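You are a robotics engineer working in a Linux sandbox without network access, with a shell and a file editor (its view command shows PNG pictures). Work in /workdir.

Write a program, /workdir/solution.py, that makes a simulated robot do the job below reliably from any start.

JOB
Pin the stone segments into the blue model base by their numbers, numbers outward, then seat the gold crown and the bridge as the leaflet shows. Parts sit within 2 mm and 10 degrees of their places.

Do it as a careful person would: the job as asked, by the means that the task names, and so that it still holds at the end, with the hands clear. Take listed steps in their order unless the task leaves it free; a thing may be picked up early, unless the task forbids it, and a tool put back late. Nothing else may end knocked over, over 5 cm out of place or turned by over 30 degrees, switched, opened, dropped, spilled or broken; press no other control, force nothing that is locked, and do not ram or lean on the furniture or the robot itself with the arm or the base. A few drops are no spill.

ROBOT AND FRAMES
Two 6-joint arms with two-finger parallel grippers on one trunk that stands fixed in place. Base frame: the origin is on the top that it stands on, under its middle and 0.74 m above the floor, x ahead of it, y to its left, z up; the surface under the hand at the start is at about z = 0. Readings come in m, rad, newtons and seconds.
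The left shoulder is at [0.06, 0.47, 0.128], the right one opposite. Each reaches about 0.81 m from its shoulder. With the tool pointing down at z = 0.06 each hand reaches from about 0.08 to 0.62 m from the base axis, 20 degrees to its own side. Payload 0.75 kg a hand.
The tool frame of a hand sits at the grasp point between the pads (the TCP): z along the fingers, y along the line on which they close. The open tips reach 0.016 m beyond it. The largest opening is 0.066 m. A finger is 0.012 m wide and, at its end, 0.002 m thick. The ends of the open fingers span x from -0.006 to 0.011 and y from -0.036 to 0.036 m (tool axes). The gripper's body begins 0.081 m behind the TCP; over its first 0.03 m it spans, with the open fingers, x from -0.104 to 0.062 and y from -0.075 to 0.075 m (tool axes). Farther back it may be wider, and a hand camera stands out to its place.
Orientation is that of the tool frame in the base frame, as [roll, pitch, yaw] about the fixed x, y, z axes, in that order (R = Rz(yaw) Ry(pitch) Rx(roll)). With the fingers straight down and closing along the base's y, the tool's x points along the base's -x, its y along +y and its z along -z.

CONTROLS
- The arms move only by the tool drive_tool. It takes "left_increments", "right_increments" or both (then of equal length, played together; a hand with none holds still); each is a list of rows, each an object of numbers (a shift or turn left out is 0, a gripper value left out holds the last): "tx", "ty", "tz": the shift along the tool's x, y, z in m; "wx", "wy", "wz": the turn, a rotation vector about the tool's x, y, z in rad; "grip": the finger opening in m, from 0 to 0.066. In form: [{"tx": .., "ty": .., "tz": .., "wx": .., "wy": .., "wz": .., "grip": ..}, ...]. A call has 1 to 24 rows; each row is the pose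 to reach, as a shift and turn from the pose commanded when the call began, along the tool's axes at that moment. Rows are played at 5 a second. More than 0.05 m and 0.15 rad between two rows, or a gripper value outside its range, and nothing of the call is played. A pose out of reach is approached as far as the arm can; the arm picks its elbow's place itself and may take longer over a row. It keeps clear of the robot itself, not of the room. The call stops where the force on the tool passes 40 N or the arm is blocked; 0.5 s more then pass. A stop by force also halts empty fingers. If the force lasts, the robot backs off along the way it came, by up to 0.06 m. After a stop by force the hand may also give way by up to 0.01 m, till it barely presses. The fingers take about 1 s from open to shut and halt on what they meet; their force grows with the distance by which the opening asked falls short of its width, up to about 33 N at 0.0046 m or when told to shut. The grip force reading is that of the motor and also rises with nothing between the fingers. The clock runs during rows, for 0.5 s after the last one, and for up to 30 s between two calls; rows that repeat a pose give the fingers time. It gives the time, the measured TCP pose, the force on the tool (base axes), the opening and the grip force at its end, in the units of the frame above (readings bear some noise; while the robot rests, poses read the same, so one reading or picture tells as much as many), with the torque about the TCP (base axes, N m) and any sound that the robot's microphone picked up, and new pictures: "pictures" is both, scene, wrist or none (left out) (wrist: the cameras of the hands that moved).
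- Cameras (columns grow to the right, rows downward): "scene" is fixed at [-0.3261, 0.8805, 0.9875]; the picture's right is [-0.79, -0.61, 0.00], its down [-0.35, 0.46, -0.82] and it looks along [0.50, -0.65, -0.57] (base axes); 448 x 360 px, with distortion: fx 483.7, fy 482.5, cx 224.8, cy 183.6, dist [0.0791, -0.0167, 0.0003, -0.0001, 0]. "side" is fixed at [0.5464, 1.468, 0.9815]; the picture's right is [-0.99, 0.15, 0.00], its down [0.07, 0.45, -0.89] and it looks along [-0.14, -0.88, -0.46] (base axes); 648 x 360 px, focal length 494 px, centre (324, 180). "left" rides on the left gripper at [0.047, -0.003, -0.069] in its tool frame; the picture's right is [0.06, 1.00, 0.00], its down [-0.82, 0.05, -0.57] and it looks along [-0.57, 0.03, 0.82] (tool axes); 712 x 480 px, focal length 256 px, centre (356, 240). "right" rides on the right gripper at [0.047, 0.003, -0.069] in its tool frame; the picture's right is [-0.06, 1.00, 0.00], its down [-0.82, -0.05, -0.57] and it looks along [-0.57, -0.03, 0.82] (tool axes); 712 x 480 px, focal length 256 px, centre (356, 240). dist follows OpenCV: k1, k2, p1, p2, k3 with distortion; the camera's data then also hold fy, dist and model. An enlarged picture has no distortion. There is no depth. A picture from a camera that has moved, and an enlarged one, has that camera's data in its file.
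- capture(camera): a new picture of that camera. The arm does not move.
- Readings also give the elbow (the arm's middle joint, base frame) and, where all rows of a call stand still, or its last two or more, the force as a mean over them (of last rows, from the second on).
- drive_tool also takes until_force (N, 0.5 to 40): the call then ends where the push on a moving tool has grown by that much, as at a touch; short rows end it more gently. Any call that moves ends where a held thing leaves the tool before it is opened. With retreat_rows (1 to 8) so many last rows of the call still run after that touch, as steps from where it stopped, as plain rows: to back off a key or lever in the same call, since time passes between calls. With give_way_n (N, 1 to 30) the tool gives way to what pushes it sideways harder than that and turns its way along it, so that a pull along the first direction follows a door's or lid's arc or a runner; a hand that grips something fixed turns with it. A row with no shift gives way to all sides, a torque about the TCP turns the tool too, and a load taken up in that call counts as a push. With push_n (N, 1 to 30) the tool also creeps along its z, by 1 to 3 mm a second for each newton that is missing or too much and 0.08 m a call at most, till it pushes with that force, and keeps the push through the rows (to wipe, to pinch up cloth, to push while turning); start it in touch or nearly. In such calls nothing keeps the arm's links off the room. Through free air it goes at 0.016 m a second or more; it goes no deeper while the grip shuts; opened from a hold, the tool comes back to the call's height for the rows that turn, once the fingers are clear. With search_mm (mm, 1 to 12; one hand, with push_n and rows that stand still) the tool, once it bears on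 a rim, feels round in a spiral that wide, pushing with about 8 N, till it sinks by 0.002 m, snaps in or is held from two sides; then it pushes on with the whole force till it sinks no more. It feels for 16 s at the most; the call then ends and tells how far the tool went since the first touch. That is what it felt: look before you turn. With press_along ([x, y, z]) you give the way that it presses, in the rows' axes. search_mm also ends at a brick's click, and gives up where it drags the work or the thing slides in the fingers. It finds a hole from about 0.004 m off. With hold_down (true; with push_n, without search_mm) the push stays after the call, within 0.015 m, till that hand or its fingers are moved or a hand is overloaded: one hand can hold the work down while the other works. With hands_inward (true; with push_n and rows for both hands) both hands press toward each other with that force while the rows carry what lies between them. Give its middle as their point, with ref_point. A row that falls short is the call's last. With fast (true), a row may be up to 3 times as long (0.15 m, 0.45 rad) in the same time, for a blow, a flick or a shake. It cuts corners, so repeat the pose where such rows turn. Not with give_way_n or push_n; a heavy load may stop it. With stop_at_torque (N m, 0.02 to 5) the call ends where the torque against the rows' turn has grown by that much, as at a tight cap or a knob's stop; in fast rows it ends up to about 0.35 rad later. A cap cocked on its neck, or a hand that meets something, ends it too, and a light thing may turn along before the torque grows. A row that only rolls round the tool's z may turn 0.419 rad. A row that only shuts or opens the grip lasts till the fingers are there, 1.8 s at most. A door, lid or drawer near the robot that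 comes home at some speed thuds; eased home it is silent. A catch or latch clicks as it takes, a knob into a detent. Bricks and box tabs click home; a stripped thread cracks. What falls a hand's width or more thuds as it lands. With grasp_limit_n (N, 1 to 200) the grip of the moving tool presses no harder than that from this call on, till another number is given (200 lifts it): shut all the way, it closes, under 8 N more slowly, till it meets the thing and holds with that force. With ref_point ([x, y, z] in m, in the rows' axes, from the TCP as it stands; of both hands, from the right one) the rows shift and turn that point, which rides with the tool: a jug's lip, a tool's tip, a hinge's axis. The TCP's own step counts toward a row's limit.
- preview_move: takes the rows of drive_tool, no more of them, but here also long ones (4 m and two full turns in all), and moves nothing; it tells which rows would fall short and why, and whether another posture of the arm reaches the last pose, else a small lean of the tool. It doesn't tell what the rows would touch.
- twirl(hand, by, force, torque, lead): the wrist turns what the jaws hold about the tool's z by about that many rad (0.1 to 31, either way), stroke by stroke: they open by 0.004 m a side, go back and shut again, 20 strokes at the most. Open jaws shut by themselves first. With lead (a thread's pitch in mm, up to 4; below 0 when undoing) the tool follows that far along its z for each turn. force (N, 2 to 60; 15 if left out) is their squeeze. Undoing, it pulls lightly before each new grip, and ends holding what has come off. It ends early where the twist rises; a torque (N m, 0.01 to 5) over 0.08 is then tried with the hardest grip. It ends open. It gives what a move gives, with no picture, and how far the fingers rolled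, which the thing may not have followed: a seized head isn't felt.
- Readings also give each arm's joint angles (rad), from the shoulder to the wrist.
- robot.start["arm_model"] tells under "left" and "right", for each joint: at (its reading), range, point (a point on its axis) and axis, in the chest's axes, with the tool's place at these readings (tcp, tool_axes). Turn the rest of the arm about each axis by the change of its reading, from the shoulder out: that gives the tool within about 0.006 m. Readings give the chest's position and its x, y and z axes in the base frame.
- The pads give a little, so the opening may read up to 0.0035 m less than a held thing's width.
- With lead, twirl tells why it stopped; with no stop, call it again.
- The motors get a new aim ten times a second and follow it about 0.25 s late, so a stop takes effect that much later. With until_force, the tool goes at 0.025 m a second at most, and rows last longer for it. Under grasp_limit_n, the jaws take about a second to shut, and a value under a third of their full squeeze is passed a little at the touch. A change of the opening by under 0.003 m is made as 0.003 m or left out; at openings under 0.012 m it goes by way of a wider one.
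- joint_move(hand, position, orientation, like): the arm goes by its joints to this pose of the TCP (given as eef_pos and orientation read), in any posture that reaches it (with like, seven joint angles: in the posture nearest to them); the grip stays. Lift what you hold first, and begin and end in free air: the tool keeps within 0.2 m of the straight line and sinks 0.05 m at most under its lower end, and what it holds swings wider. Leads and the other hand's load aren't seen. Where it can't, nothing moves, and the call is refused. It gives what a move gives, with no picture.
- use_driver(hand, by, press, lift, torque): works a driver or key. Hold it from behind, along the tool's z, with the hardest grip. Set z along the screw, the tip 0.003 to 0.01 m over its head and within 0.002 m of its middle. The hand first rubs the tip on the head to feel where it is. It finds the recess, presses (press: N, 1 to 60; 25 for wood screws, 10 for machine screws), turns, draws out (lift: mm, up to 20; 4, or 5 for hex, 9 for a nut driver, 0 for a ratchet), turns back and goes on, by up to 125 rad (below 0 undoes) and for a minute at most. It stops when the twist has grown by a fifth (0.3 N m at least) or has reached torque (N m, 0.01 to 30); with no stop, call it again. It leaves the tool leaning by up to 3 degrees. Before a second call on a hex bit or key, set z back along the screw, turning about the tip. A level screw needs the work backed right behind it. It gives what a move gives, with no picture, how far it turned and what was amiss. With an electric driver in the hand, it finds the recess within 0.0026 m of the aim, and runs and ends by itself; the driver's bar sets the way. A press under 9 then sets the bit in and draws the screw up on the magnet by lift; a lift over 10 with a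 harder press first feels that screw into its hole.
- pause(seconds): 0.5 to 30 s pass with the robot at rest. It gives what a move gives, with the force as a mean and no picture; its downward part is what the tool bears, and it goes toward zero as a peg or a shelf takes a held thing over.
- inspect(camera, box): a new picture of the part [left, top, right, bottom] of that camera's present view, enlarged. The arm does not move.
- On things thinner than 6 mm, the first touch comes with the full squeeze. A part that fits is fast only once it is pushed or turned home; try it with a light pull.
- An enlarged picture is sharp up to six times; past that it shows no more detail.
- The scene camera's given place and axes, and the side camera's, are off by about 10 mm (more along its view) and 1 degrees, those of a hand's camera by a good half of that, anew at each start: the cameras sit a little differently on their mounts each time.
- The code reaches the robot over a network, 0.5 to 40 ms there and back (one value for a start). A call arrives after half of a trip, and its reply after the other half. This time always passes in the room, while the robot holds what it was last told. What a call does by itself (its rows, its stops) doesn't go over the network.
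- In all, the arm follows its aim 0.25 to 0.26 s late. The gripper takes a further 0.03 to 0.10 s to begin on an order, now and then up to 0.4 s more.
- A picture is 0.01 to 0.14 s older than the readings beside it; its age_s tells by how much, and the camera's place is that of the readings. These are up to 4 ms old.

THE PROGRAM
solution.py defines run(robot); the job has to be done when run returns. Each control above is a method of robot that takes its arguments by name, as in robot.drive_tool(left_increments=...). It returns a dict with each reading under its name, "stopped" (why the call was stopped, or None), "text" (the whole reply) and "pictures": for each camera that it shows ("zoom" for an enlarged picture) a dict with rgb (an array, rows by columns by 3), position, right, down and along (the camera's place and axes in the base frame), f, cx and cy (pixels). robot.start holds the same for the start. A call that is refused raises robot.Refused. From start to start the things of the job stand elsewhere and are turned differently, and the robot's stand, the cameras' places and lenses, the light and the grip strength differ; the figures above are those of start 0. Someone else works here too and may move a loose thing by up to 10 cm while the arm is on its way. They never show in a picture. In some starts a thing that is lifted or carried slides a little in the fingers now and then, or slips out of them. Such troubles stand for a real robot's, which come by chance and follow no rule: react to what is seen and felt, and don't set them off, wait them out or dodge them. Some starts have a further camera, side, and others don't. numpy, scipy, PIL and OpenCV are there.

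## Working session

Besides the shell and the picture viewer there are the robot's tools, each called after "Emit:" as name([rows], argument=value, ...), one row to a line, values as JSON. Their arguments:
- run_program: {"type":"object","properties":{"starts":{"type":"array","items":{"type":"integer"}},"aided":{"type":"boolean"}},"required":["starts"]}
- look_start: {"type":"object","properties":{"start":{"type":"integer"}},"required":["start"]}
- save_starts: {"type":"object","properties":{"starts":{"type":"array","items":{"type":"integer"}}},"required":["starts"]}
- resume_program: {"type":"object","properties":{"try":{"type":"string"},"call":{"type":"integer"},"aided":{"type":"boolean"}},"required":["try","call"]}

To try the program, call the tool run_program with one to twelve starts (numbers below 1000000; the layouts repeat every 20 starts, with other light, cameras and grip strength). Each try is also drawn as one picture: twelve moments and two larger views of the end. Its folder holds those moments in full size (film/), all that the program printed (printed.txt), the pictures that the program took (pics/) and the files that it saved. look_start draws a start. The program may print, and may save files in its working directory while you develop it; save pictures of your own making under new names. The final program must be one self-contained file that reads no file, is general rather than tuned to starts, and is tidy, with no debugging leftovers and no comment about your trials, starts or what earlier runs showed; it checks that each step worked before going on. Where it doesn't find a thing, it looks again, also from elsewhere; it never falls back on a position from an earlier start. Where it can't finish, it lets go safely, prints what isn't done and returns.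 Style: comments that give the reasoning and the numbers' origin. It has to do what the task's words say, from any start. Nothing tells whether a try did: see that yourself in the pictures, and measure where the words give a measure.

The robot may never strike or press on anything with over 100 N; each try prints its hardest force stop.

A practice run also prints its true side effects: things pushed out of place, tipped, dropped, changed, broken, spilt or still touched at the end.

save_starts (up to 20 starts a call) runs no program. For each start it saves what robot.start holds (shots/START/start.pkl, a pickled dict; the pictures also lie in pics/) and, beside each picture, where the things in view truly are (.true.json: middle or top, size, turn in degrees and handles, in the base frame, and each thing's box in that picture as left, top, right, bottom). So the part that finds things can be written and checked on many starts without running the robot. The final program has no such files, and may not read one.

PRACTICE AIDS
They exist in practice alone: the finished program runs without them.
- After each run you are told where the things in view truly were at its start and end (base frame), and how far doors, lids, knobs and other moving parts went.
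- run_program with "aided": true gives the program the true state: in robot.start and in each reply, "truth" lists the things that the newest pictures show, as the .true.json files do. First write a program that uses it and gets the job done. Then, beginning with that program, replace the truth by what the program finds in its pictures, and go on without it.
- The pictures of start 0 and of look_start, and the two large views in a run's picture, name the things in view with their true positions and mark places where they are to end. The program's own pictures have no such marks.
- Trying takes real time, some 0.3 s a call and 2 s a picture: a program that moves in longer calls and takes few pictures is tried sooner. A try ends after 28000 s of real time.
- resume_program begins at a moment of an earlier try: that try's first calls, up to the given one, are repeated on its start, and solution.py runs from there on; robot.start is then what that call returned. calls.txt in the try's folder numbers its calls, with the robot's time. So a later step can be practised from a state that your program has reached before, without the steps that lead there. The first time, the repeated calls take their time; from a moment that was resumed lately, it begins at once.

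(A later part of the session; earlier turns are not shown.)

```bash
cd /workdir/dev; ls src; grep -n "4.5" src/*.py
```

```text
a_header.py
b_geometry.py
c_solids.py
d_models.py
d_parts.py
d_robot_model.py
e_vision.py
f_colours.py
g_arm.py
h_room.py
i_calibration.py
j_survey.py
k_recognition.py
l_planning.py
m_scout.py
n_handling.py
o_job.py
src/d_parts.py:14:TEETH = {"molar": (4.5, 5.1, 6.7, 5.8, 4.8, 3.5), "premolar": (3.1, 4.3, 6.85, 4.7, 4.5, 2.6),
src/d_parts.py:32:MOLAR_CAP = [(4.55, 4.8, 0.0), (4.95, 5.35, 3.5), (4.8, 5.1, 5.65), (4.35, 4.4, 7.2), (2.7, 2.8, 7.9)]
src/d_parts.py:35:        8: [(4.2, 4.75, 0.0), (4.55, 5.35, 3.5), (4.5, 5.0, 5.75), (4.0, 4.35, 7.3), (2.5, 2.7, 7.9)]}
src/n_handling.py:99:        if not -4.5 * MM < arm.opening - width < 2.5 * MM:
```

```bash
cd /workdir/dev; wc -l src/*.py; cat build.py
```

```text
    15 src/a_header.py
   106 src/b_geometry.py
   146 src/c_solids.py
    40 src/d_models.py
   136 src/d_parts.py
    69 src/d_robot_model.py
   173 src/e_vision.py
    82 src/f_colours.py
   218 src/g_arm.py
   178 src/h_room.py
    62 src/i_calibration.py
   243 src/j_survey.py
   196 src/k_recognition.py
   202 src/l_planning.py
   371 src/m_scout.py
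   346 src/n_handling.py
   124 src/o_job.py
  2707 total
import sys,glob,os,re
d=os.path.dirname(os.path.abspath(__file__))
src=''.join(open(f).read() for f in sorted(glob.glob(d+'/src/*.py')))
open(d+'/lib.py','w').write(src+'\ndef dev(*a): print(*a)\ndef devfit(*a): pass\ndef snapshot(*a): pass\n')
if len(sys.argv)>1:
    if sys.argv[1]=='final': src=''.join(l for l in src.splitlines(True) if not l.rstrip().endswith('# dev'))
    extra=''.join('\n\n'+open(f).read() for f in sys.argv[1:] if f!='final')
    open(d+'/../solution.py','w').write(src+extra)
```

```bash
cd /workdir/dev; cat src/n_handling.py
```

```text
# ---------------------------------------------------------------------------
# Picking up and putting in
# ---------------------------------------------------------------------------

PIN_LENGTH = -PIN[-1][2] * MM
STUMP_HEIGHT = 4.2 * MM


def socket(name, local, holder, cost):
    """The Place of a part on its pin or stump. With two thirds of that entered, it slides home by itself."""
    depth = PIN_LENGTH if name in SEGMENTS else STUMP_HEIGHT
    return Place(local, holder, depth, 0.35 * depth, cost)


class Handler:
    """Moves parts from place to place."""

    def __init__(self, scout):
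        self.scout, self.mover, self.arm, self.scene = scout, scout.mover, scout.arm, scout.scene
        self.held = None        # the name of the part in the hand
        self.in_hand = None     # its Fit in the hand's axes

    def seats(self, name):
        """A part's Places in the model. The crown fits both ways round, but keeping its way is worth a stop or two."""
        ways = [(0, 0), (np.pi, 3 * Route.STOP_COST)] if name == "crown" else [(0, 0)]
        return [socket(name, ON_BASE[name] @ turn("z", half), self.scene.base, cost) for half, cost in ways]

    def rack_places(self, name):
        scene = self.scene
        # The nearer to its end a slot is, the more easily the rack tips up with the pin.
        places = [socket(name, slot @ turn("z", half), rack, 0.25 * (slot[0, 3] / (50 * MM)) ** 2)
                  for rack in scene.racks for slot in rack.shape.slots for half in (0, np.pi) if name in SEGMENTS]
        others = list(scene.parts.values()) + scene.spots
        return [place for place in places if clearances(place.pose[None, :3, 3] + (0, 0, 5 * MM), others)[0] > 12 * MM]

    def table_places(self, name):
        # A segment would not stay standing on its pin.
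        steady = rests(name)[1:] if name in SEGMENTS else rests(name)
        return [Place(shift(*point, 0) @ turn("z", yaw) @ rest, slack=0.6 * MM)
                for point in self.scene.free for yaw in np.arange(8) * np.pi / 4 for rest in steady]

    def plan(self, name):
        """The grip (pose and width) for a part, and the Place to take it to next."""
        grips, start, ignore = grips_for(name), None, []
        if self.held:
            grips += Grips(inverse(self.in_hand.pose)[None], np.array([self.arm.opening + SQUEEZE]), np.zeros(1))
        else:
            part = self.scene.parts[name]
            start, ignore = Place(part.pose), [part]
            # What lies on the table shows its height there better than the calibration does. It has
            # more slack than a stop on the table, so that a grip which was planned for a stop still does.
            foot = carry(part.pose, part.shape.corners)[:, 2].min()
            if foot < 3 * MM:
                start = Place(shift(0, 0, -foot) @ part.pose, slack=1.0 * MM)
        seats, racks, table = self.seats(name), self.rack_places(name), self.table_places(name)
        # First the quick search; last one in which a finger may brush what lies close by.
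        for stops, leeway, limit in ((racks, 0.5 * MM, 6.7), (racks + table, 0.5 * MM, 20),
                                     (racks + table, 2.8 * MM, np.inf)):
            cost, grip, place = Route(self.mover, grips, start, seats, stops, ignore, leeway).first_step(limit)
            if cost < limit:
                dev(" plan", name, "cost %.1f" % cost, "tilt %d" % (np.arccos(-grips.poses[grip][2, 2]) / DEG), "w %.0f" % (grips.widths[grip] / MM), "to", "table" if place.holder is None else "base" if place.holder is self.scene.base else "rack")  # dev
                return grips.poses[grip], grips.widths[grip], place
        raise Cramped("there is no way to take it to its place")

    def opening_for(self, hand, width, ignore, most):
        """The widest opening round a part, up to so much more than its width, for which there is room."""
        spares = np.linspace(most, SPARE_OPENING / 2, 5)
        return width + next((spare for spare in spares if room_to_work(self.mover, hand, width, spare, ignore) > 0),
                            spares[-1])

    def pick(self, name, grip, width):
        arm, part = self.arm, self.scene.parts[name]
        arm.set_grip(self.opening_for(part.pose @ grip, width, [part], 2 * SPARE_OPENING))
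        planned = part.pose @ grip
        self.mover.travel(raised(planned, HOVER))
        self.scout.measure(part, spread(1.0 * MM, 2 * DEG))
        # The hand keeps its planned lean: a picture may err by 3 degrees, which is 8 mm at the hand's far corners.
        tips = carry(part.pose @ grip, FINGER_TIP)
        hand = turn("z", heading(part.pose @ grip @ inverse(planned))) @ planned
        hand[:3, 3] += tips - carry(hand, FINGER_TIP)
        # A part that stands on its pin falls at a touch, so the fingers come down straight.
        arm.settle(raised(hand, HOVER), shift(*FINGER_TIP), np.array([5, 1.5, 5]) * MM, tries=2)
        arm.settle(raised(hand, 3 * MM), shift(*FINGER_TIP), 1.0 * MM)
        if name in COVERS and part.holder:
            # Nothing stops the tips beside a post, and past a cap's rim they would land on the stone before it does.
            arm.settle(hand, shift(*FINGER_TIP), np.array([1.5, 1.5, 1.1]) * MM)
        else:
            # Too deep is better than too high. A tip may rest on the table here, which says nothing about the joints.
            for _ in range(3):
                arm.slide(raised(hand, -0.6 * MM), learn=False)
                if (carry(arm.pose, FINGER_TIP) - carry(hand, FINGER_TIP))[2] < 0.6 * MM:
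                    break
        expected = inverse(arm.pose) @ part.pose
        arm.set_grip(0, grasp_limit_n=20)
        dev(" grip %.1f of %.1f" % (arm.opening / MM, width / MM), arm.reply["right_grasp_force"])  # dev
        # The pads give by up to 3.5 mm.
        if not -4.5 * MM < arm.opening - width < 2.5 * MM:
            raise Lost(part)
        del self.scene.parts[name]
        # The fingers centre it between them.
        expected[1, 3] -= (expected @ grip)[1, 3]
        self.hold(name, Fit(expected, spread(0.8 * MM, 3 * DEG)))
        self.draw_out(part.holder)
        self.measure_load()

    def draw_out(self, holder):
        """Lifts the gripped part. A pin that jams in its slot takes the light rack along, which is then put back."""
        arm, low = self.arm, self.arm.pose
        for _ in range(3):
            arm.slide(raised(low, HOVER))
            if holder not in self.scene.racks or self.scout.stays_down(holder, self.load):
                return
            arm.slide(raised(low, -2 * MM), learn=False)
        self.hold(None, None)
        raise Trouble("it sticks in the rack")

    def hold(self, name, fit):
        self.held, self.in_hand = name, fit
        self.arm.load = carry(fit.pose, PARTS[name].corners) if name else np.zeros((0, 3))

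    @property
    def load(self):
        return Thing(PARTS[self.held], self.arm.pose @ self.in_hand.pose)

    def search_load(self):
        """The Fit of a part that has slid by up to 8 mm, or swung, along the fingers' faces."""
        arm, shape = self.arm, PARTS[self.held]
        view = self.scout.view_of(carry(arm.pose, FINGER_TIP), 30 * MM, [])
        slides = np.array([(x, 0, z) for x in np.arange(-8, 8.1, 0.8)
                           for z in np.arange(-6, 9.1, 1.5)]) * MM @ arm.pose[:3, :3].T
        starts = []
        for angle in np.arange(-90, 91, 5) * DEG:
            pose = arm.pose @ shift(*FINGER_TIP) @ turn("y", angle) @ shift(*-FINGER_TIP) @ self.in_hand.pose
            search = EdgeSearch(view.picture, shape, pose, view.blockers)
            if len(search.shown) > 30:
                scores = search.contrasts(pose, slides) - 0.1 * abs(angle)
                starts += [(scores[i], shift(*slides[i]) @ pose) for i in np.argsort(-scores)[:6]]
        doubt, fits = spread(np.array([1.2, 0.4, 1.5]) * MM, np.array([2, 4, 3]) * DEG), []
        for _, pose in sorted(starts, key=lambda start: -start[0])[:36]:
            for _ in range(2):
                fit = fit_edges(view.picture, shape, seen_from(inverse(arm.pose), Fit(inverse(arm.pose) @ pose, doubt)),
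                                view.blockers, pose, 6)
                pose = fit.pose
            fits.append(fit)
        fit = max(fits, key=lambda fit: fit.match)
        devfit(view.picture, shape, Fit(self.load.pose, fit.cov), fit, view.blockers)  # dev
        return fit

    def measure_load(self):
        """Finds how the part sits between the fingers now."""
        arm, last = self.arm, self.in_hand
        if arm.has_lost_load():
            raise Trouble("it has slipped out of the fingers")
        prior = Fit(last.pose, last.cov + spread(np.array([0.4, 0.15, 0.4]) * MM, np.array([0.6, 1.5, 0.6]) * DEG))
        fit = self.scout.sighting(PARTS[self.held], seen_from(inverse(arm.pose), prior), self.scene.solids)
        if fit.match < 0.8:
            found = self.search_load()
            # A pose in which little of the part would show matches easily, so it has to explain more edges, too.
            explains_more = found.match * found.count > fit.match * fit.count
            if found.match > fit.match + 0.06 and (explains_more or fit.match < 0.66):
                fit = found
            dev("  swung", round(fit.match, 2), fmt(inverse(arm.pose @ last.pose) @ fit.pose))  # dev
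            if fit.match < 0.66:
                raise Trouble("it does not show between the fingers")
        self.hold(self.held, seen_from(arm.pose, fit))
        distance, angle = gap_between(last.pose, self.in_hand.pose)
        if distance > 2.5 * MM or angle > 6 * DEG:
            raise NoWay("it has slid in the fingers")

    def hand_for(self, place, x=0.0, y=0.0, z=0.0):
        """The hand's pose that has the part so far beside (in its own axes) and above a place."""
        return shift(0, 0, z) @ place.pose @ shift(x, y, 0) @ inverse(self.in_hand.pose)

    def offset(self, place):
        """Where the held part's leading end is, against where it is to be, in the place's axes."""
        end = np.array([0, 0, -place.depth if self.held in SEGMENTS else 0])
        return carry(inverse(place.pose) @ self.load.pose, end) - end

    def put(self, place):
        arm, name = self.arm, self.held
        # Its neighbour is a millimetre away, so a segment comes down a little to the other side.
        aside = -1.2 * MM if place.holder is self.scene.base and name in SEGMENTS else 0
        self.mover.travel(self.hand_for(place, x=aside, z=place.approach))
        self.measure_load()
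        if place.holder is None:
            arm.slide(self.hand_for(place, z=4 * MM))
            arm.slide(self.hand_for(place), learn=False)
        else:
            self.scout.measure(place.holder, spread(2.5 * MM, (*LEVEL, 2 * DEG)), [self.load])
            arm.slide(self.hand_for(place, x=aside, z=place.poised + 0.7 * MM))
            self.insert(place)
        self.release(place)

    def insert(self, place):
        """Lowers the held part into its place; where it lands on the rim, it tries beside that."""
        arm, depth = self.arm, place.depth
        end = shift(0, 0, -depth if self.held in SEGMENTS else 0)
        snapshot((self, place), "insert %s" % self.held)  # dev
        drift, across = np.zeros(2), np.linspace(-3, 3, 31) * MM
        # Where the place may truly be, across the pin: pictures err by about a millimetre.
        chances = np.exp(-0.5 * (across / (1.3 * MM)) ** 2)
        for attempt in range(10):
            x = across[chances.argmax()]
            if attempt % 3 == 0:
                self.scout.measure(place.holder, spread(0.6 * MM, (*LEVEL, 0.5 * DEG)), [self.load])
                self.measure_load()
            arm.settle(self.hand_for(place, x, 0, place.poised), self.in_hand.pose @ end,
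                       np.array([0.5, 0.8, 1.0]) * MM, tries=4)
            dev("  over", (self.offset(place) / MM).round(1))  # dev
            arm.slide(self.hand_for(place, *((x, 0) - drift), depth - 3.5 * MM), learn=False)
            dev("  in", (self.offset(place) / MM).round(1), arm.reply["right_ft_force"])  # dev
            landed = self.offset(place)
            if landed[2] > depth + 2 * MM and arm.is_pressing():
                raise Trouble("something is in the hand's way")
            drift += 0.5 * (landed[:2] - (x, 0))
            # The taper catches from about 0.7 mm off, so a miss rules out that much round where it landed,
            # unless it was also too far off the other way.
            chances *= 1 - 0.75 * np.exp(-0.5 * ((across - landed[0]) / (0.55 * MM)) ** 2 - (landed[1] / MM) ** 4)
            if landed[2] < depth - 1.5 * MM:
                arm.slide(self.hand_for(place, *landed[:2] / 2, place.slack - 1 * MM), learn=False)
                dev("  down", (self.offset(place) / MM).round(1), arm.reply["right_ft_force"])  # dev
                self.measure_load()
                dev("  seen", (self.offset(place) / MM).round(1))  # dev
                if self.offset(place)[2] < place.slack + 1.5 * MM:
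                    return
            arm.slide(self.hand_for(place, x, 0, place.poised))
        raise Trouble("it does not go in")

    def release(self, place):
        arm, name = self.arm, self.held
        part = Part(PARTS[name], place.pose, holder=place.holder)
        self.hold(None, None)
        arm.set_grip(self.opening_for(arm.pose, arm.opening + SQUEEZE, [], SPARE_OPENING))
        self.scene.parts[name] = part
        arm.slide(raised(arm.pose, HOVER))
        if place.holder is not self.scene.base:
            self.scout.measure(part, spread(1.5 * MM, 3 * DEG))
            dev("  left", fmt(inverse(place.pose) @ part.pose))  # dev
            # A slot places a part better than one picture does.
            distance, angle = error_of(name, part.pose, place.pose)
            if place.holder and distance < 1.5 * MM and angle < 4 * DEG:
                part.pose = place.pose

    def set_down(self):
        """Lets the held part go just over a bare patch of table, whichever way up it is."""
        arm, mover = self.arm, self.mover
        for point, pose in product(self.scene.free, orientations(heading(arm.pose) + np.pi + np.arange(8) * np.pi / 4,
                                                                 (0, 0.4, -0.4), (0,))):
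            pose = shift(*point - carry(pose, FINGER_TIP)[:2], TABLE_MARGIN - mover.lowest(pose)) @ pose
            if mover.room(joints_for(np.array([pose, raised(pose, HOVER)])), arm.opening + 2 * SPARE_OPENING,
                          loaded=False) > -MM:
                with suppress(NoWay):
                    mover.travel(raised(pose, HOVER))
                    arm.slide(raised(pose, -TABLE_MARGIN), learn=False)
                    self.hold(None, None)
                    arm.set_grip(arm.opening + 2 * SPARE_OPENING)
                    return arm.slide(raised(pose, 40 * MM))
        raise Trouble("there is no room to set it down")

    def loose_grips(self, part):
        """Hand poses and openings that have a part between the fingers any way round, the best first."""
        corners, found = carry(part.pose, part.shape.corners), []
        body = carry(part.pose, part.shape.lofts[0].corners).mean(0)
        for pose in orientations(np.arange(48) * 7.5 * DEG, np.arange(-7, 8) * 8 * DEG, (0,)):
            across = (corners - body) @ pose[:3, 1]
            hand = carry(pose, hand_points(0.0))
            pads = hand[hand[:, 2] < hand[:, 2].min() + 6 * MM].mean(0)
            pose[:3, 3] = body - pads + pose[:3, 1] * (across.min() + across.max()) / 2
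            pose[2, 3] = self.scene.level_at(body) - hand[:, 2].min() + 0.7 * MM
            room = room_to_work(self.mover, pose, np.ptp(across), SPARE_OPENING, [part])
            if room > -MM:
                cost = (pose[2, 2] + np.ptp(across) / (20 * MM) - min(room, 0) / MM
                        + self.mover.failures_near(joints_for(pose)))
                found.append((cost, pose, np.ptp(across) + SPARE_OPENING))
        return [way[1:] for way in sorted(found, key=lambda way: way[0])]

    def drag(self, name):
        """Slides a part toward the open table. A loose pinch will do for that, in which it may also turn."""
        arm, mover, part = self.arm, self.mover, self.scene.parts[name]
        corners = carry(part.pose, part.shape.corners)
        others = [thing for thing in self.scene.things + OWN_PARTS if thing is not part]
        toward = HUB[:3, 3] - part.middle
        angles = np.arctan2(toward[1], toward[0]) + np.array([0, 30, -30, 60, -60, 100, -100]) * DEG
        for length, (pose, opening), angle in product((0.06, 0.03, 0.0), self.loose_grips(part)[:12], angles):
            way = np.array([shift(along * np.cos(angle), along * np.sin(angle), 2 * MM)
                            for along in np.linspace(0, length, 9)])
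            rooms = clearances(carry(way, corners), others).min(1)
            if rooms.min() >= min(rooms[0], 0) and mover.room(joints_for(way @ pose), opening, [part]) > -MM:
                with suppress(NoWay):
                    arm.set_grip(opening)
                    mover.travel(raised(pose, HOVER))
                    arm.settle(raised(pose, 6 * MM), shift(*FINGER_TIP), 1.5 * MM)
                    arm.slide(raised(pose, -MM), learn=False)
                    arm.set_grip(0, grasp_limit_n=10)
                    dev("  drag", length, round(angle / DEG), arm.opening)  # dev
                    arm.slide(way[-1] @ pose, pace=0.006, learn=False)
                    arm.set_grip(opening)
                    part.pose = way[-1] @ part.pose
                    return arm.slide(raised(way[-1] @ pose, HOVER))

    def press(self, name, depth):
        """Pushes a part home with the shut fingertips; the soft joints make about a newton of each millimetre."""
        arm, part = self.arm, self.scene.parts[name]
        top = carry(part.pose, (0, 0, part.shape.corners[:, 2].max()))
        arm.set_grip(0)
        for pose in orientations(heading(part.pose) + np.array([1, 3, 0, 2]) * np.pi / 2, (0, 0.3, -0.3), (0,)):
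            pose[:3, 3] = top - pose[:3, :3] @ FINGER_TIP
            if self.mover.room(joints_for(np.array([pose, raised(pose, HOVER)])), ignore=[part]) > -MM:
                self.mover.travel(raised(pose, HOVER))
                self.scout.measure(self.scene.base, spread(1.5 * MM, (*LEVEL, 1 * DEG)))
                pose[:3, 3] += carry(part.pose, (0, 0, part.shape.corners[:, 2].max())) - top
                arm.settle(raised(pose, 9 * MM), shift(*FINGER_TIP), 1.0 * MM)
                arm.slide(raised(pose, -depth), pace=0.004, learn=False)
                dev("  pressed", arm.reply["right_ft_force"], fmt(inverse(pose) @ arm.pose))  # dev
                return arm.slide(raised(pose, HOVER))

    def suits(self, place):
        """Whether the grip, as it has turned out, leaves the hand room at a place."""
        hand, width = self.hand_for(place, z=place.slack), self.arm.opening + SQUEEZE
        return (room_to_work(self.mover, hand, width, SPARE_OPENING / 2, []) > -1.2 * MM
                and self.mover.is_allowed(self.hand_for(place), 3 * MM))

    def install(self, name):
        """Takes a part to its seat, changing the grip on the way if need be."""
        place = None
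        for _ in range(12):
            try:
                if not self.held:
                    grip, width, place = self.plan(name)
                    self.pick(name, grip, width)
                if not place or not self.suits(place):
                    place = self.plan(name)[2]
                self.put(place)
                if place.holder is self.scene.base:
                    return
            except NoWay as reason:
                place = None
                dev("NOWAY", reason)  # dev
                print(f"Planning anew for part {name}: {reason}.")
            except Cramped:
                if not self.held and not self.scene.parts[name].holder:
                    self.drag(name)
                raise
        raise Trouble("no grip suits its place")
```

```bash
cd /workdir/dev; cat src/m_scout.py
```

```text
# ---------------------------------------------------------------------------
# Keeping track of where everything is
# ---------------------------------------------------------------------------

@dataclass(eq=False)
class Part(Thing):
    holder: Thing = None    # the base, a rack or the stand, if it sits in one


SPOT = Shape([Loft([circle(18, z) for z in (0, 36)], "stone", spacing=50)])     # holds any part, however it lies
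LEVEL = (0.3 * DEG, 0.3 * DEG)      # how well the calibration tells the level


class Scene:
    """What is known to be on the table."""

    def __init__(self):
        self.wall = SHOULDER[1] - FOOT_RADIUS
        self.base = None
        self.leaflets, self.racks, self.stands, self.clutter = [], [], [], []
        self.parts = {}     # by name; not the one in the hand
        self.spots = []     # what looks like a part but has no name yet
        self.free = np.zeros((0, 2))    # points with bare table all round

    @property
    def solids(self):
        """The things whose shapes are known."""
        return ([self.base] if self.base else []) + self.racks + self.stands + list(self.parts.values())

    @property
    def things(self):
        return self.solids + self.leaflets + self.spots + self.clutter

    @property
    def seated(self):
        return tuple(name for name in PARTS if name in self.parts and self.parts[name].holder is self.base)

    @property
    def model(self):
        """The base and the parts in it."""
        return [self.base] + [self.parts[name] for name in self.seated]

    def move(self, thing, pose):
        """Gives a thing a new pose, with all that sits in it."""
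        for part in self.parts.values():
            if part.holder is thing:
                part.pose = pose @ inverse(thing.pose) @ part.pose
        thing.pose = pose

    def level_at(self, point):
        """The height of what a loose part would rest on at a point."""
        plumb = np.array([(*point[:2], z) for z in np.arange(0.5, 32) * MM])
        inside = np.min([thing.distances(plumb, 1.0) for thing in [self.base] + self.racks + self.stands], axis=0) < 0
        return plumb[inside, 2].max(initial=0.0)

    def sockets(self, name):
        """The poses in which a part may sit in the base or a rack."""
        slots = [(self.base, SLOTS.values())] + [(rack, rack.shape.slots) for rack in self.racks]
        return [holder.pose @ slot @ turn("z", half) for half in (0, np.pi)
                for holder, each in (slots if name in SEGMENTS else [(self.base, [ON_BASE[name]])]) for slot in each]

    def holder_of(self, name, pose):
        """The base if a part is in its seat, else the rack that it stands in, if any."""
        distance, angle = error_of(name, pose, self.base.pose @ ON_BASE[name])
        if distance < 4 * MM and angle < 10 * DEG:
            return self.base
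        return next((rack for rack in self.racks
                     if pose[2, 2] > 0.95 and rack.distances(pose[None, :3, 3], 1.0)[0] < 3 * MM), None)


def around(point, reach):
    return point + reach * np.vstack([np.eye(3), -np.eye(3)])


class Scout:
    """Looks about with the hand camera, and keeps the Scene up to date."""

    def __init__(self, mover):
        self.mover, self.arm, self.scene = mover, mover.arm, mover.scene
        self.tint = None
        self.overviews = []

    def colours(self, picture):
        return Colours(picture, self.tint)

    def locate_base(self):
        """Looks over the table from above until something like the base shows; returns its middle."""
        for x, y, z, yaw, pitch in ((0.27, -0.27, 0.27, 0, 0.15), (0.27, -0.15, 0.27, 0, 0.0),
                                    (0.22, -0.22, 0.22, 0.3, 0.5), (0.28, -0.36, 0.26, 0, 0.2),
                                    (0.26, -0.05, 0.26, 0, 0.3)):
            self.mover.travel(shift(x, y, z) @ turn("z", yaw) @ turn("y", pitch) @ FINGERS_DOWN)
            picture = self.arm.look()
            self.overviews.append(picture)
            if self.tint is None:
                self.tint = table_tint(picture)
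            # Before the calibration, places may be 25 mm off.
            self.scene.leaflets = find_leaflets([self.colours(view) for view in self.overviews], 25 * MM)
            found = find_base(self.colours(picture), self.scene.leaflets)
            if found is not None and self.scene.leaflets:
                return found.pose[:3, 3] if isinstance(found, Fit) else found
        raise Trouble("the base was not found")

    def view_fingers(self, middle):
        """Two Fits of the hand in the camera's axes; where the ground behind is too dark, it moves on."""
        views = []
        for count, opening in enumerate((0.022, 0.046, 0.03, 0.056, 0.016, 0.04)):
            self.arm.set_grip(opening)
            fit = find_fingers(self.arm)
            if fit:
                views.append(fit)
                self.arm.camera = inverse(fit.pose)
            elif count:
                self.mover.look_from(middle + (0, 0, 0.05), sight_line(2.4 * count, 0.3), 0.2)
            if len(views) == 2:
                return views
        raise Trouble("the fingers could not be made out")

    def calibrate(self):
        """Looks at the fingers, and at the base from all round, until the views agree."""
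        arm, mover = self.arm, self.mover
        middle = self.locate_base()
        finger_views, base_views, base = self.view_fingers(middle), [], None
        arm.set_grip(WIDE_OPEN)
        # Each view bends the joints differently: yaw of the hand, its lean, and the camera's distance.
        for count, (yaw, pitch, roll, distance) in enumerate(3 * [
                (0, 0.2, 0, 0.2), (1.2, -0.3, 0.2, 0.17), (2.4, 0.3, 0, 0.17), (0, 0.75, 0.3, 0.24),
                (0, -0.35, 0, 0.17), (-1.2, -0.3, -0.2, 0.17), (-2.4, 0.3, 0, 0.17), (-1.3, 0.5, 0.4, 0.2)]):
            pose = turn("z", bearing(middle) + yaw) @ turn("y", pitch) @ turn("x", roll) @ FINGERS_DOWN
            pose[:3, 3] = middle - pose[:3, :3] @ (arm.camera[:3, 3] + distance * np.array([-0.25, 0, 0.97]))
            if mover.room(joints_for(pose)) < 12 * MM or mover.lowest(pose) < 0.07:
                continue
            try:
                mover.travel(pose)
            except NoWay:
                continue
            picture = arm.look(middle + circle(0.06 if len(base_views) > 2 else 0.075, 0))
            fit = find_base(self.colours(picture), self.scene.leaflets)
            if not isinstance(fit, Fit):
                middle = self.locate_base() if fit is None else fit
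                continue
            if len(base_views) > 2 and np.linalg.norm((fit.pose - base)[:2, 3]) > 12 * MM:
                base_views = []     # it has been moved
            base_views.append((picture.reading, seen_from(picture.pose, fit)))
            base, misfits = calibrate(arm, finger_views, base_views, fit.pose)
            middle = base[:3, 3]
            if count >= 6 and (misfits < 6).sum() >= 5:
                self.scene.base = Thing(BASE, base)
                dev("calibrated", misfits.round(1))  # dev
                return
        raise Trouble("the views of the base do not agree")

    def wide_views(self, twist):
        """The Colours of wide pictures that cover the table between them."""
        arm, mover = self.arm, self.mover
        for x, y in ((0.3, -0.45), (0.36, -0.2), (0.33, 0.0), (0.14, -0.06), (0.06, -0.22)):
            for x_less, pitch in product((0, 0.03, 0.06), (0.15, 0.4, -0.1, 0.65)):
                pose = turn("y", pitch) @ turn("z", twist) @ FINGERS_DOWN
                ahead = arm.camera[:3, 3] + 0.29 * np.array([-0.12, 0, 0.99])
                pose[:3, 3] = (x - x_less, y + 0.08 * twist, 0) - pose[:3, :3] @ ahead
                if mover.room(joints_for(pose)) > 10 * MM:
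                    with suppress(NoWay):
                        mover.travel(pose)
                        mover.open_wide()
                        self.overviews.append(arm.look())
                        break
        if len(self.overviews) < 3:
            raise Trouble("the table can't be overlooked from here")
        pictures, self.overviews = self.overviews, []
        for picture in pictures:    # some may date from before the calibration
            picture.pose, picture.hand = arm.camera_pose(picture.reading), link_poses(picture.reading + arm.offsets)[3]
        return [self.colours(picture) for picture in pictures]

    def follow_base(self, views):
        """Looks at the base from above: where it was, and else wherever the views show its colour."""
        scene = self.scene
        for view in [None] + views:
            found = find_base(view, scene.leaflets, scene.seated) if view else scene.base.pose[:3, 3]
            with suppress(NoWay, Lost):
                if found is not None:
                    middle = found.pose[:3, 3] if isinstance(found, Fit) else found
                    self.mover.look_from(middle, sight_line(bearing(middle), 0.15), 0.18, scene.model)
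                    if view:
                        found = find_base(self.colours(self.arm.look(middle + circle(0.075, 0))), scene.leaflets,
                                          scene.seated)
                        if isinstance(found, Fit):
                            scene.move(scene.base, shift(*found.pose[:2, 3], BASE_TOP) @ turn("z", heading(found.pose)))
                    return self.measure(scene.base, spread(2.5 * MM, (*LEVEL, 2 * DEG)))
        raise Trouble("the base was not found")

    def survey(self, views):
        """Maps the table anew; parts are taken to lie where they did, unless the table is bare there."""
        scene = self.scene
        scene.leaflets = find_leaflets(views, 6 * MM) or scene.leaflets
        scene.wall = min(find_wall(views), SHOULDER[1] - FOOT_RADIUS)
        self.follow_base(views)
        plan = Plan(views, scene.leaflets + OWN_PARTS + scene.model)
        scene.racks, scene.stands = plan.updated(scene.racks, plan.racks()), plan.updated(scene.stands, plan.stands())
        scene.parts = {name: part for name, part in scene.parts.items()
                       if (part.holder in scene.solids if part.holder else not plan.is_bare(part.middle))}
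        scene.spots = []
        self.mark_spots(views, "warm")
        self.map_ground(views)
        dev("survey", len(scene.racks), len(scene.stands), len(scene.spots), len(scene.clutter), len(scene.free), round(scene.wall, 3))  # dev

    def mark_spots(self, views, kind):
        scene = self.scene
        spots = Plan(views, scene.leaflets + OWN_PARTS + list(scene.parts.values()), rim=4).spots(kind)
        # The other job's parts lie beyond y = 0.2.
        scene.spots += [Thing(SPOT, shift(*spot[:2], scene.level_at(spot))) for spot in spots if spot[1] < 0.2]

    def map_ground(self, views):
        scene = self.scene
        scene.clutter, scene.free = Plan(views, OWN_PARTS + scene.solids + scene.leaflets + scene.spots).ground()

    def view_of(self, middle, reach, subjects):
        """A close View, from where the hand is, of the things at a point."""
        picture = self.arm.look(around(middle, reach))
        return View(self.colours(picture), [thing for thing in self.scene.solids if thing not in subjects])

    def guesses_at(self, spot, names):
        """Looks at a spot from above, then at what seems to be its number, until one guess stands out."""
        scene, views, guesses = self.scene, [], []
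        level = spot.pose[2, 3]
        middle, sight = spot.pose[:3, 3] + (0, 0, 12 * MM), sight_line(bearing(spot.middle), 0.2)
        for aside in (0.25, -0.6, 0.9, 2.5):
            try:
                self.mover.look_from(middle, sight, 0.12, [spot])
            except NoWay:
                break
            views.append(self.view_of(middle, (24 if guesses else 32) * MM, []))
            for leaning in (False, True):
                if not guesses or np.mean(guesses[0].matches) < 0.8:
                    guesses += first_guesses(views[0], names, middle, level, scene.sockets, leaning)
                if not guesses:
                    return []
                guesses = best_guesses(guesses, views, names)
            best = guesses[0]
            lead = best.score - max([guess.score for guess in guesses[1:]], default=-np.inf)
            dev(" view", best.name, np.round(best.matches, 2), round(best.score), round(min(lead, 999)), best.read)  # dev
            if len(views) > 1 and (lead > (25 if best.read else 60) or np.mean(best.matches) < 0.6):
                break
            middle, outward = carry(best.fit.pose, PARTS[best.name].middle), best.fit.pose[:3, 1]
            sight = sight_line(np.arctan2(-outward[1], -outward[0]) + aside, 0.9 if outward[2] < 0.7 else 0.5)
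        return [guess for guess in guesses if np.mean(guess.matches) > 0.72]

    def name_spots(self, names):
        """Turns spots into the named parts. Those whose numbers were read have the first claim to their names."""
        scene = self.scene
        found = [(spot, self.guesses_at(spot, names))
                 for spot in sorted(scene.spots, key=lambda spot: bearing(spot.middle))]
        for spot, guesses in sorted((pair for pair in found if pair[1]),
                                    key=lambda pair: (not pair[1][0].read, -np.mean(pair[1][0].matches))):
            guess = next((guess for guess in guesses if guess.name not in scene.parts), None)
            if guess:
                part = Part(PARTS[guess.name], guess.fit.pose, holder=scene.holder_of(guess.name, guess.fit.pose))
                # One part may have shown as two spots.
                if all(np.linalg.norm(part.middle - other.middle) > 5 * MM for other in scene.parts.values()):
                    scene.parts[guess.name] = part
                scene.spots.remove(spot)

    def find_caps(self, stand, names):
        """Finds out which way round the stand is, and what sits on it."""
        scene, ways = self.scene, []
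        self.mover.look_from(stand.middle, sight_line(bearing(stand.middle), 0.35), 0.14, [stand] + scene.spots)
        view = self.view_of(stand.middle, 48 * MM, [stand])
        for half in (0, np.pi):
            prior = Fit(stand.pose @ turn("z", half), spread(2.5 * MM, (0.3 * DEG, 0.3 * DEG, 2 * DEG)))
            fit = fit_edges(view.picture, STAND, prior, view.blockers)
            caps = [Guess(name, Fit(fit.pose @ ON_STAND[name], spread(0.8 * MM, 2 * DEG))).weigh([view])
                    for name in COVERS if name in names]
            ways.append((sum(cap.score for cap in caps) + 200 * fit.match, fit, caps))
        _, fit, caps = max(ways, key=lambda way: way[0])
        dev("stand", round(fit.match, 2), [round(way[0]) for way in ways], [(cap.name, round(cap.fit.match, 2), round(cap.score)) for cap in caps])  # dev
        scene.move(stand, fit.pose)
        for cap in caps:
            if cap.fit.match > 0.7 and cap.score > -30:
                scene.parts[cap.name] = Part(PARTS[cap.name], cap.fit.pose, holder=stand)
                scene.spots = [spot for spot in scene.spots
                               if np.linalg.norm((spot.middle - cap.fit.pose[:3, 3])[:2]) > 20 * MM]

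    def explore(self, twist, held):
        """Maps the table, and finds the parts that are neither known nor held."""
        scene = self.scene

        def missing():
            return [name for name in PARTS if name not in scene.parts and name != held]

        views = self.wide_views(twist)
        self.survey(views)
        for stand in scene.stands:
            if any(name in COVERS for name in missing()):
                with suppress(NoWay):
                    self.find_caps(stand, missing())
        if "bridge" in missing():
            self.mark_spots(views, "porcelain")
        if missing():
            self.name_spots(missing())
        if scene.spots and not missing():
            scene.spots = []
            self.map_ground(views)

    def sighting(self, shape, prior, blockers, retry=False):
        """Fits a shape to a new picture, taken from where the hand is."""
        picture = self.arm.look(carry(prior.pose, shape.middle + 1.1 * (shape.corners - shape.middle)
                                      + 3 * MM * unit(shape.corners - shape.middle)))
        blockers = [hand_in(picture)] + [thing for thing in blockers if in_sight(picture, thing)]
        fit = fit_edges(picture, shape, prior, blockers)
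        if retry and fit.match < 0.9:
            # One edge may have been taken for another, as the near rim of a slot for the far one.
            other = max((fit_edges(picture, shape, Fit(prior.pose @ shift(*slide), prior.cov), blockers)
                         for slide in around(0, 3 * MM)), key=lambda fit: fit.match)
            fit = other if other.match > fit.match + 0.06 else fit
        devfit(picture, shape, prior, fit, blockers)  # dev
        return fit

    def measure(self, thing, doubt, apart=()):
        """Corrects a thing's pose as seen from here, which cancels what the calibration leaves.

        The base is seen as one with the parts in it, but for those that are to be kept apart.
        """
        scene, shape, whole = self.scene, thing.shape, [thing]
        if thing is scene.base:
            seated = tuple(name for name in scene.seated if scene.parts[name] not in apart)
            shape, whole = model_with(seated), whole + [scene.parts[name] for name in seated]
        prior = Fit(thing.pose if isinstance(thing, Part) else levelled(thing.pose), doubt)
        fit = self.sighting(shape, prior, [other for other in {*scene.solids, *apart} if other not in whole],
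                            thing is not scene.base)
        # In a wrong place, under 0.4 of the base's edges are found, and up to 0.65 of a small part's.
        if fit.match < (0.55 if thing is scene.base else 0.7):
            raise Lost(thing)
        scene.move(thing, fit.pose)

    def stays_down(self, rack, load):
        """Whether a rack still lies flat where it was, after a part has been lifted off it."""
        prior = Fit(levelled(rack.pose), spread(np.array([2.5, 2.5, 1.5]) * MM, (*LEVEL, 2 * DEG)))
        others = [thing for thing in self.scene.solids if thing is not rack]
        fit = self.sighting(rack.shape, prior, others + [load], retry=True)
        dev("  stays", round(fit.match, 2), fit.count)  # dev
        return fit.match > 0.6

    def height_in_seat(self, name):
        """Looks from outside at a part in the base, and tells how much too high it stands."""
        scene, part = self.scene, self.scene.parts[name]
        inward = heading(scene.base.pose @ ON_BASE[name]) - np.pi / 2
        for aside in (0.0, -0.7, 0.7):
            sight = sight_line(inward + aside, 0.9)
            way = part.middle - self.arm.camera_pose(self.arm.reading)[:3, 3]
            if aside or unit(way) @ sight < 0.85 or np.linalg.norm(way) > 0.16:
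                self.mover.look_from(part.middle, sight, 0.12, scene.model)
            self.mover.open_wide()
            self.measure(scene.base, spread(1.5 * MM, (*LEVEL, 1 * DEG)), [part])
            seat = scene.base.pose @ ON_BASE[name]
            view = self.view_of(part.middle, part.shape.radius + 3 * MM, [part])
            # On its pin or stump it can only be too high, and that shows well from the side.
            doubt = spread(np.array([0.4, 0.4, 1.2]) * MM, 2 * DEG)
            fits = [fit_edges(view.picture, part.shape, Fit(shift(0, 0, z * MM) @ seat, doubt), view.blockers)
                    for z in (0, 2, 4, 6)]
            fit = max(fits, key=lambda fit: fit.match)
            error = inverse(seat) @ fit.pose
            digit = view.digit_match(name, fit.pose) if name in SEGMENTS else None
            devfit(view.picture, part.shape, Fit(seat, fit.cov), fit, view.blockers)  # dev
            dev("  check", name, "m%.2f" % fit.match, fmt(error), digit and round(float(digit), 2))  # dev
            # The job allows 2 mm and 10 degrees; the rest is for what a picture may err by.
            if (fit.match > 0.72 and np.linalg.norm(error[:2, 3]) < 1.4 * MM
                    and gap_between(seat, fit.pose)[1] < 7 * DEG and (digit is None or digit > 0.66)):
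                # What seems a shift outward is a wrong distance along the line of sight.
                line = carry(inverse(seat), view.picture.eye)
                return error[2, 3] - error[1, 3] * line[2] / line[1]
        raise Lost(part)
```

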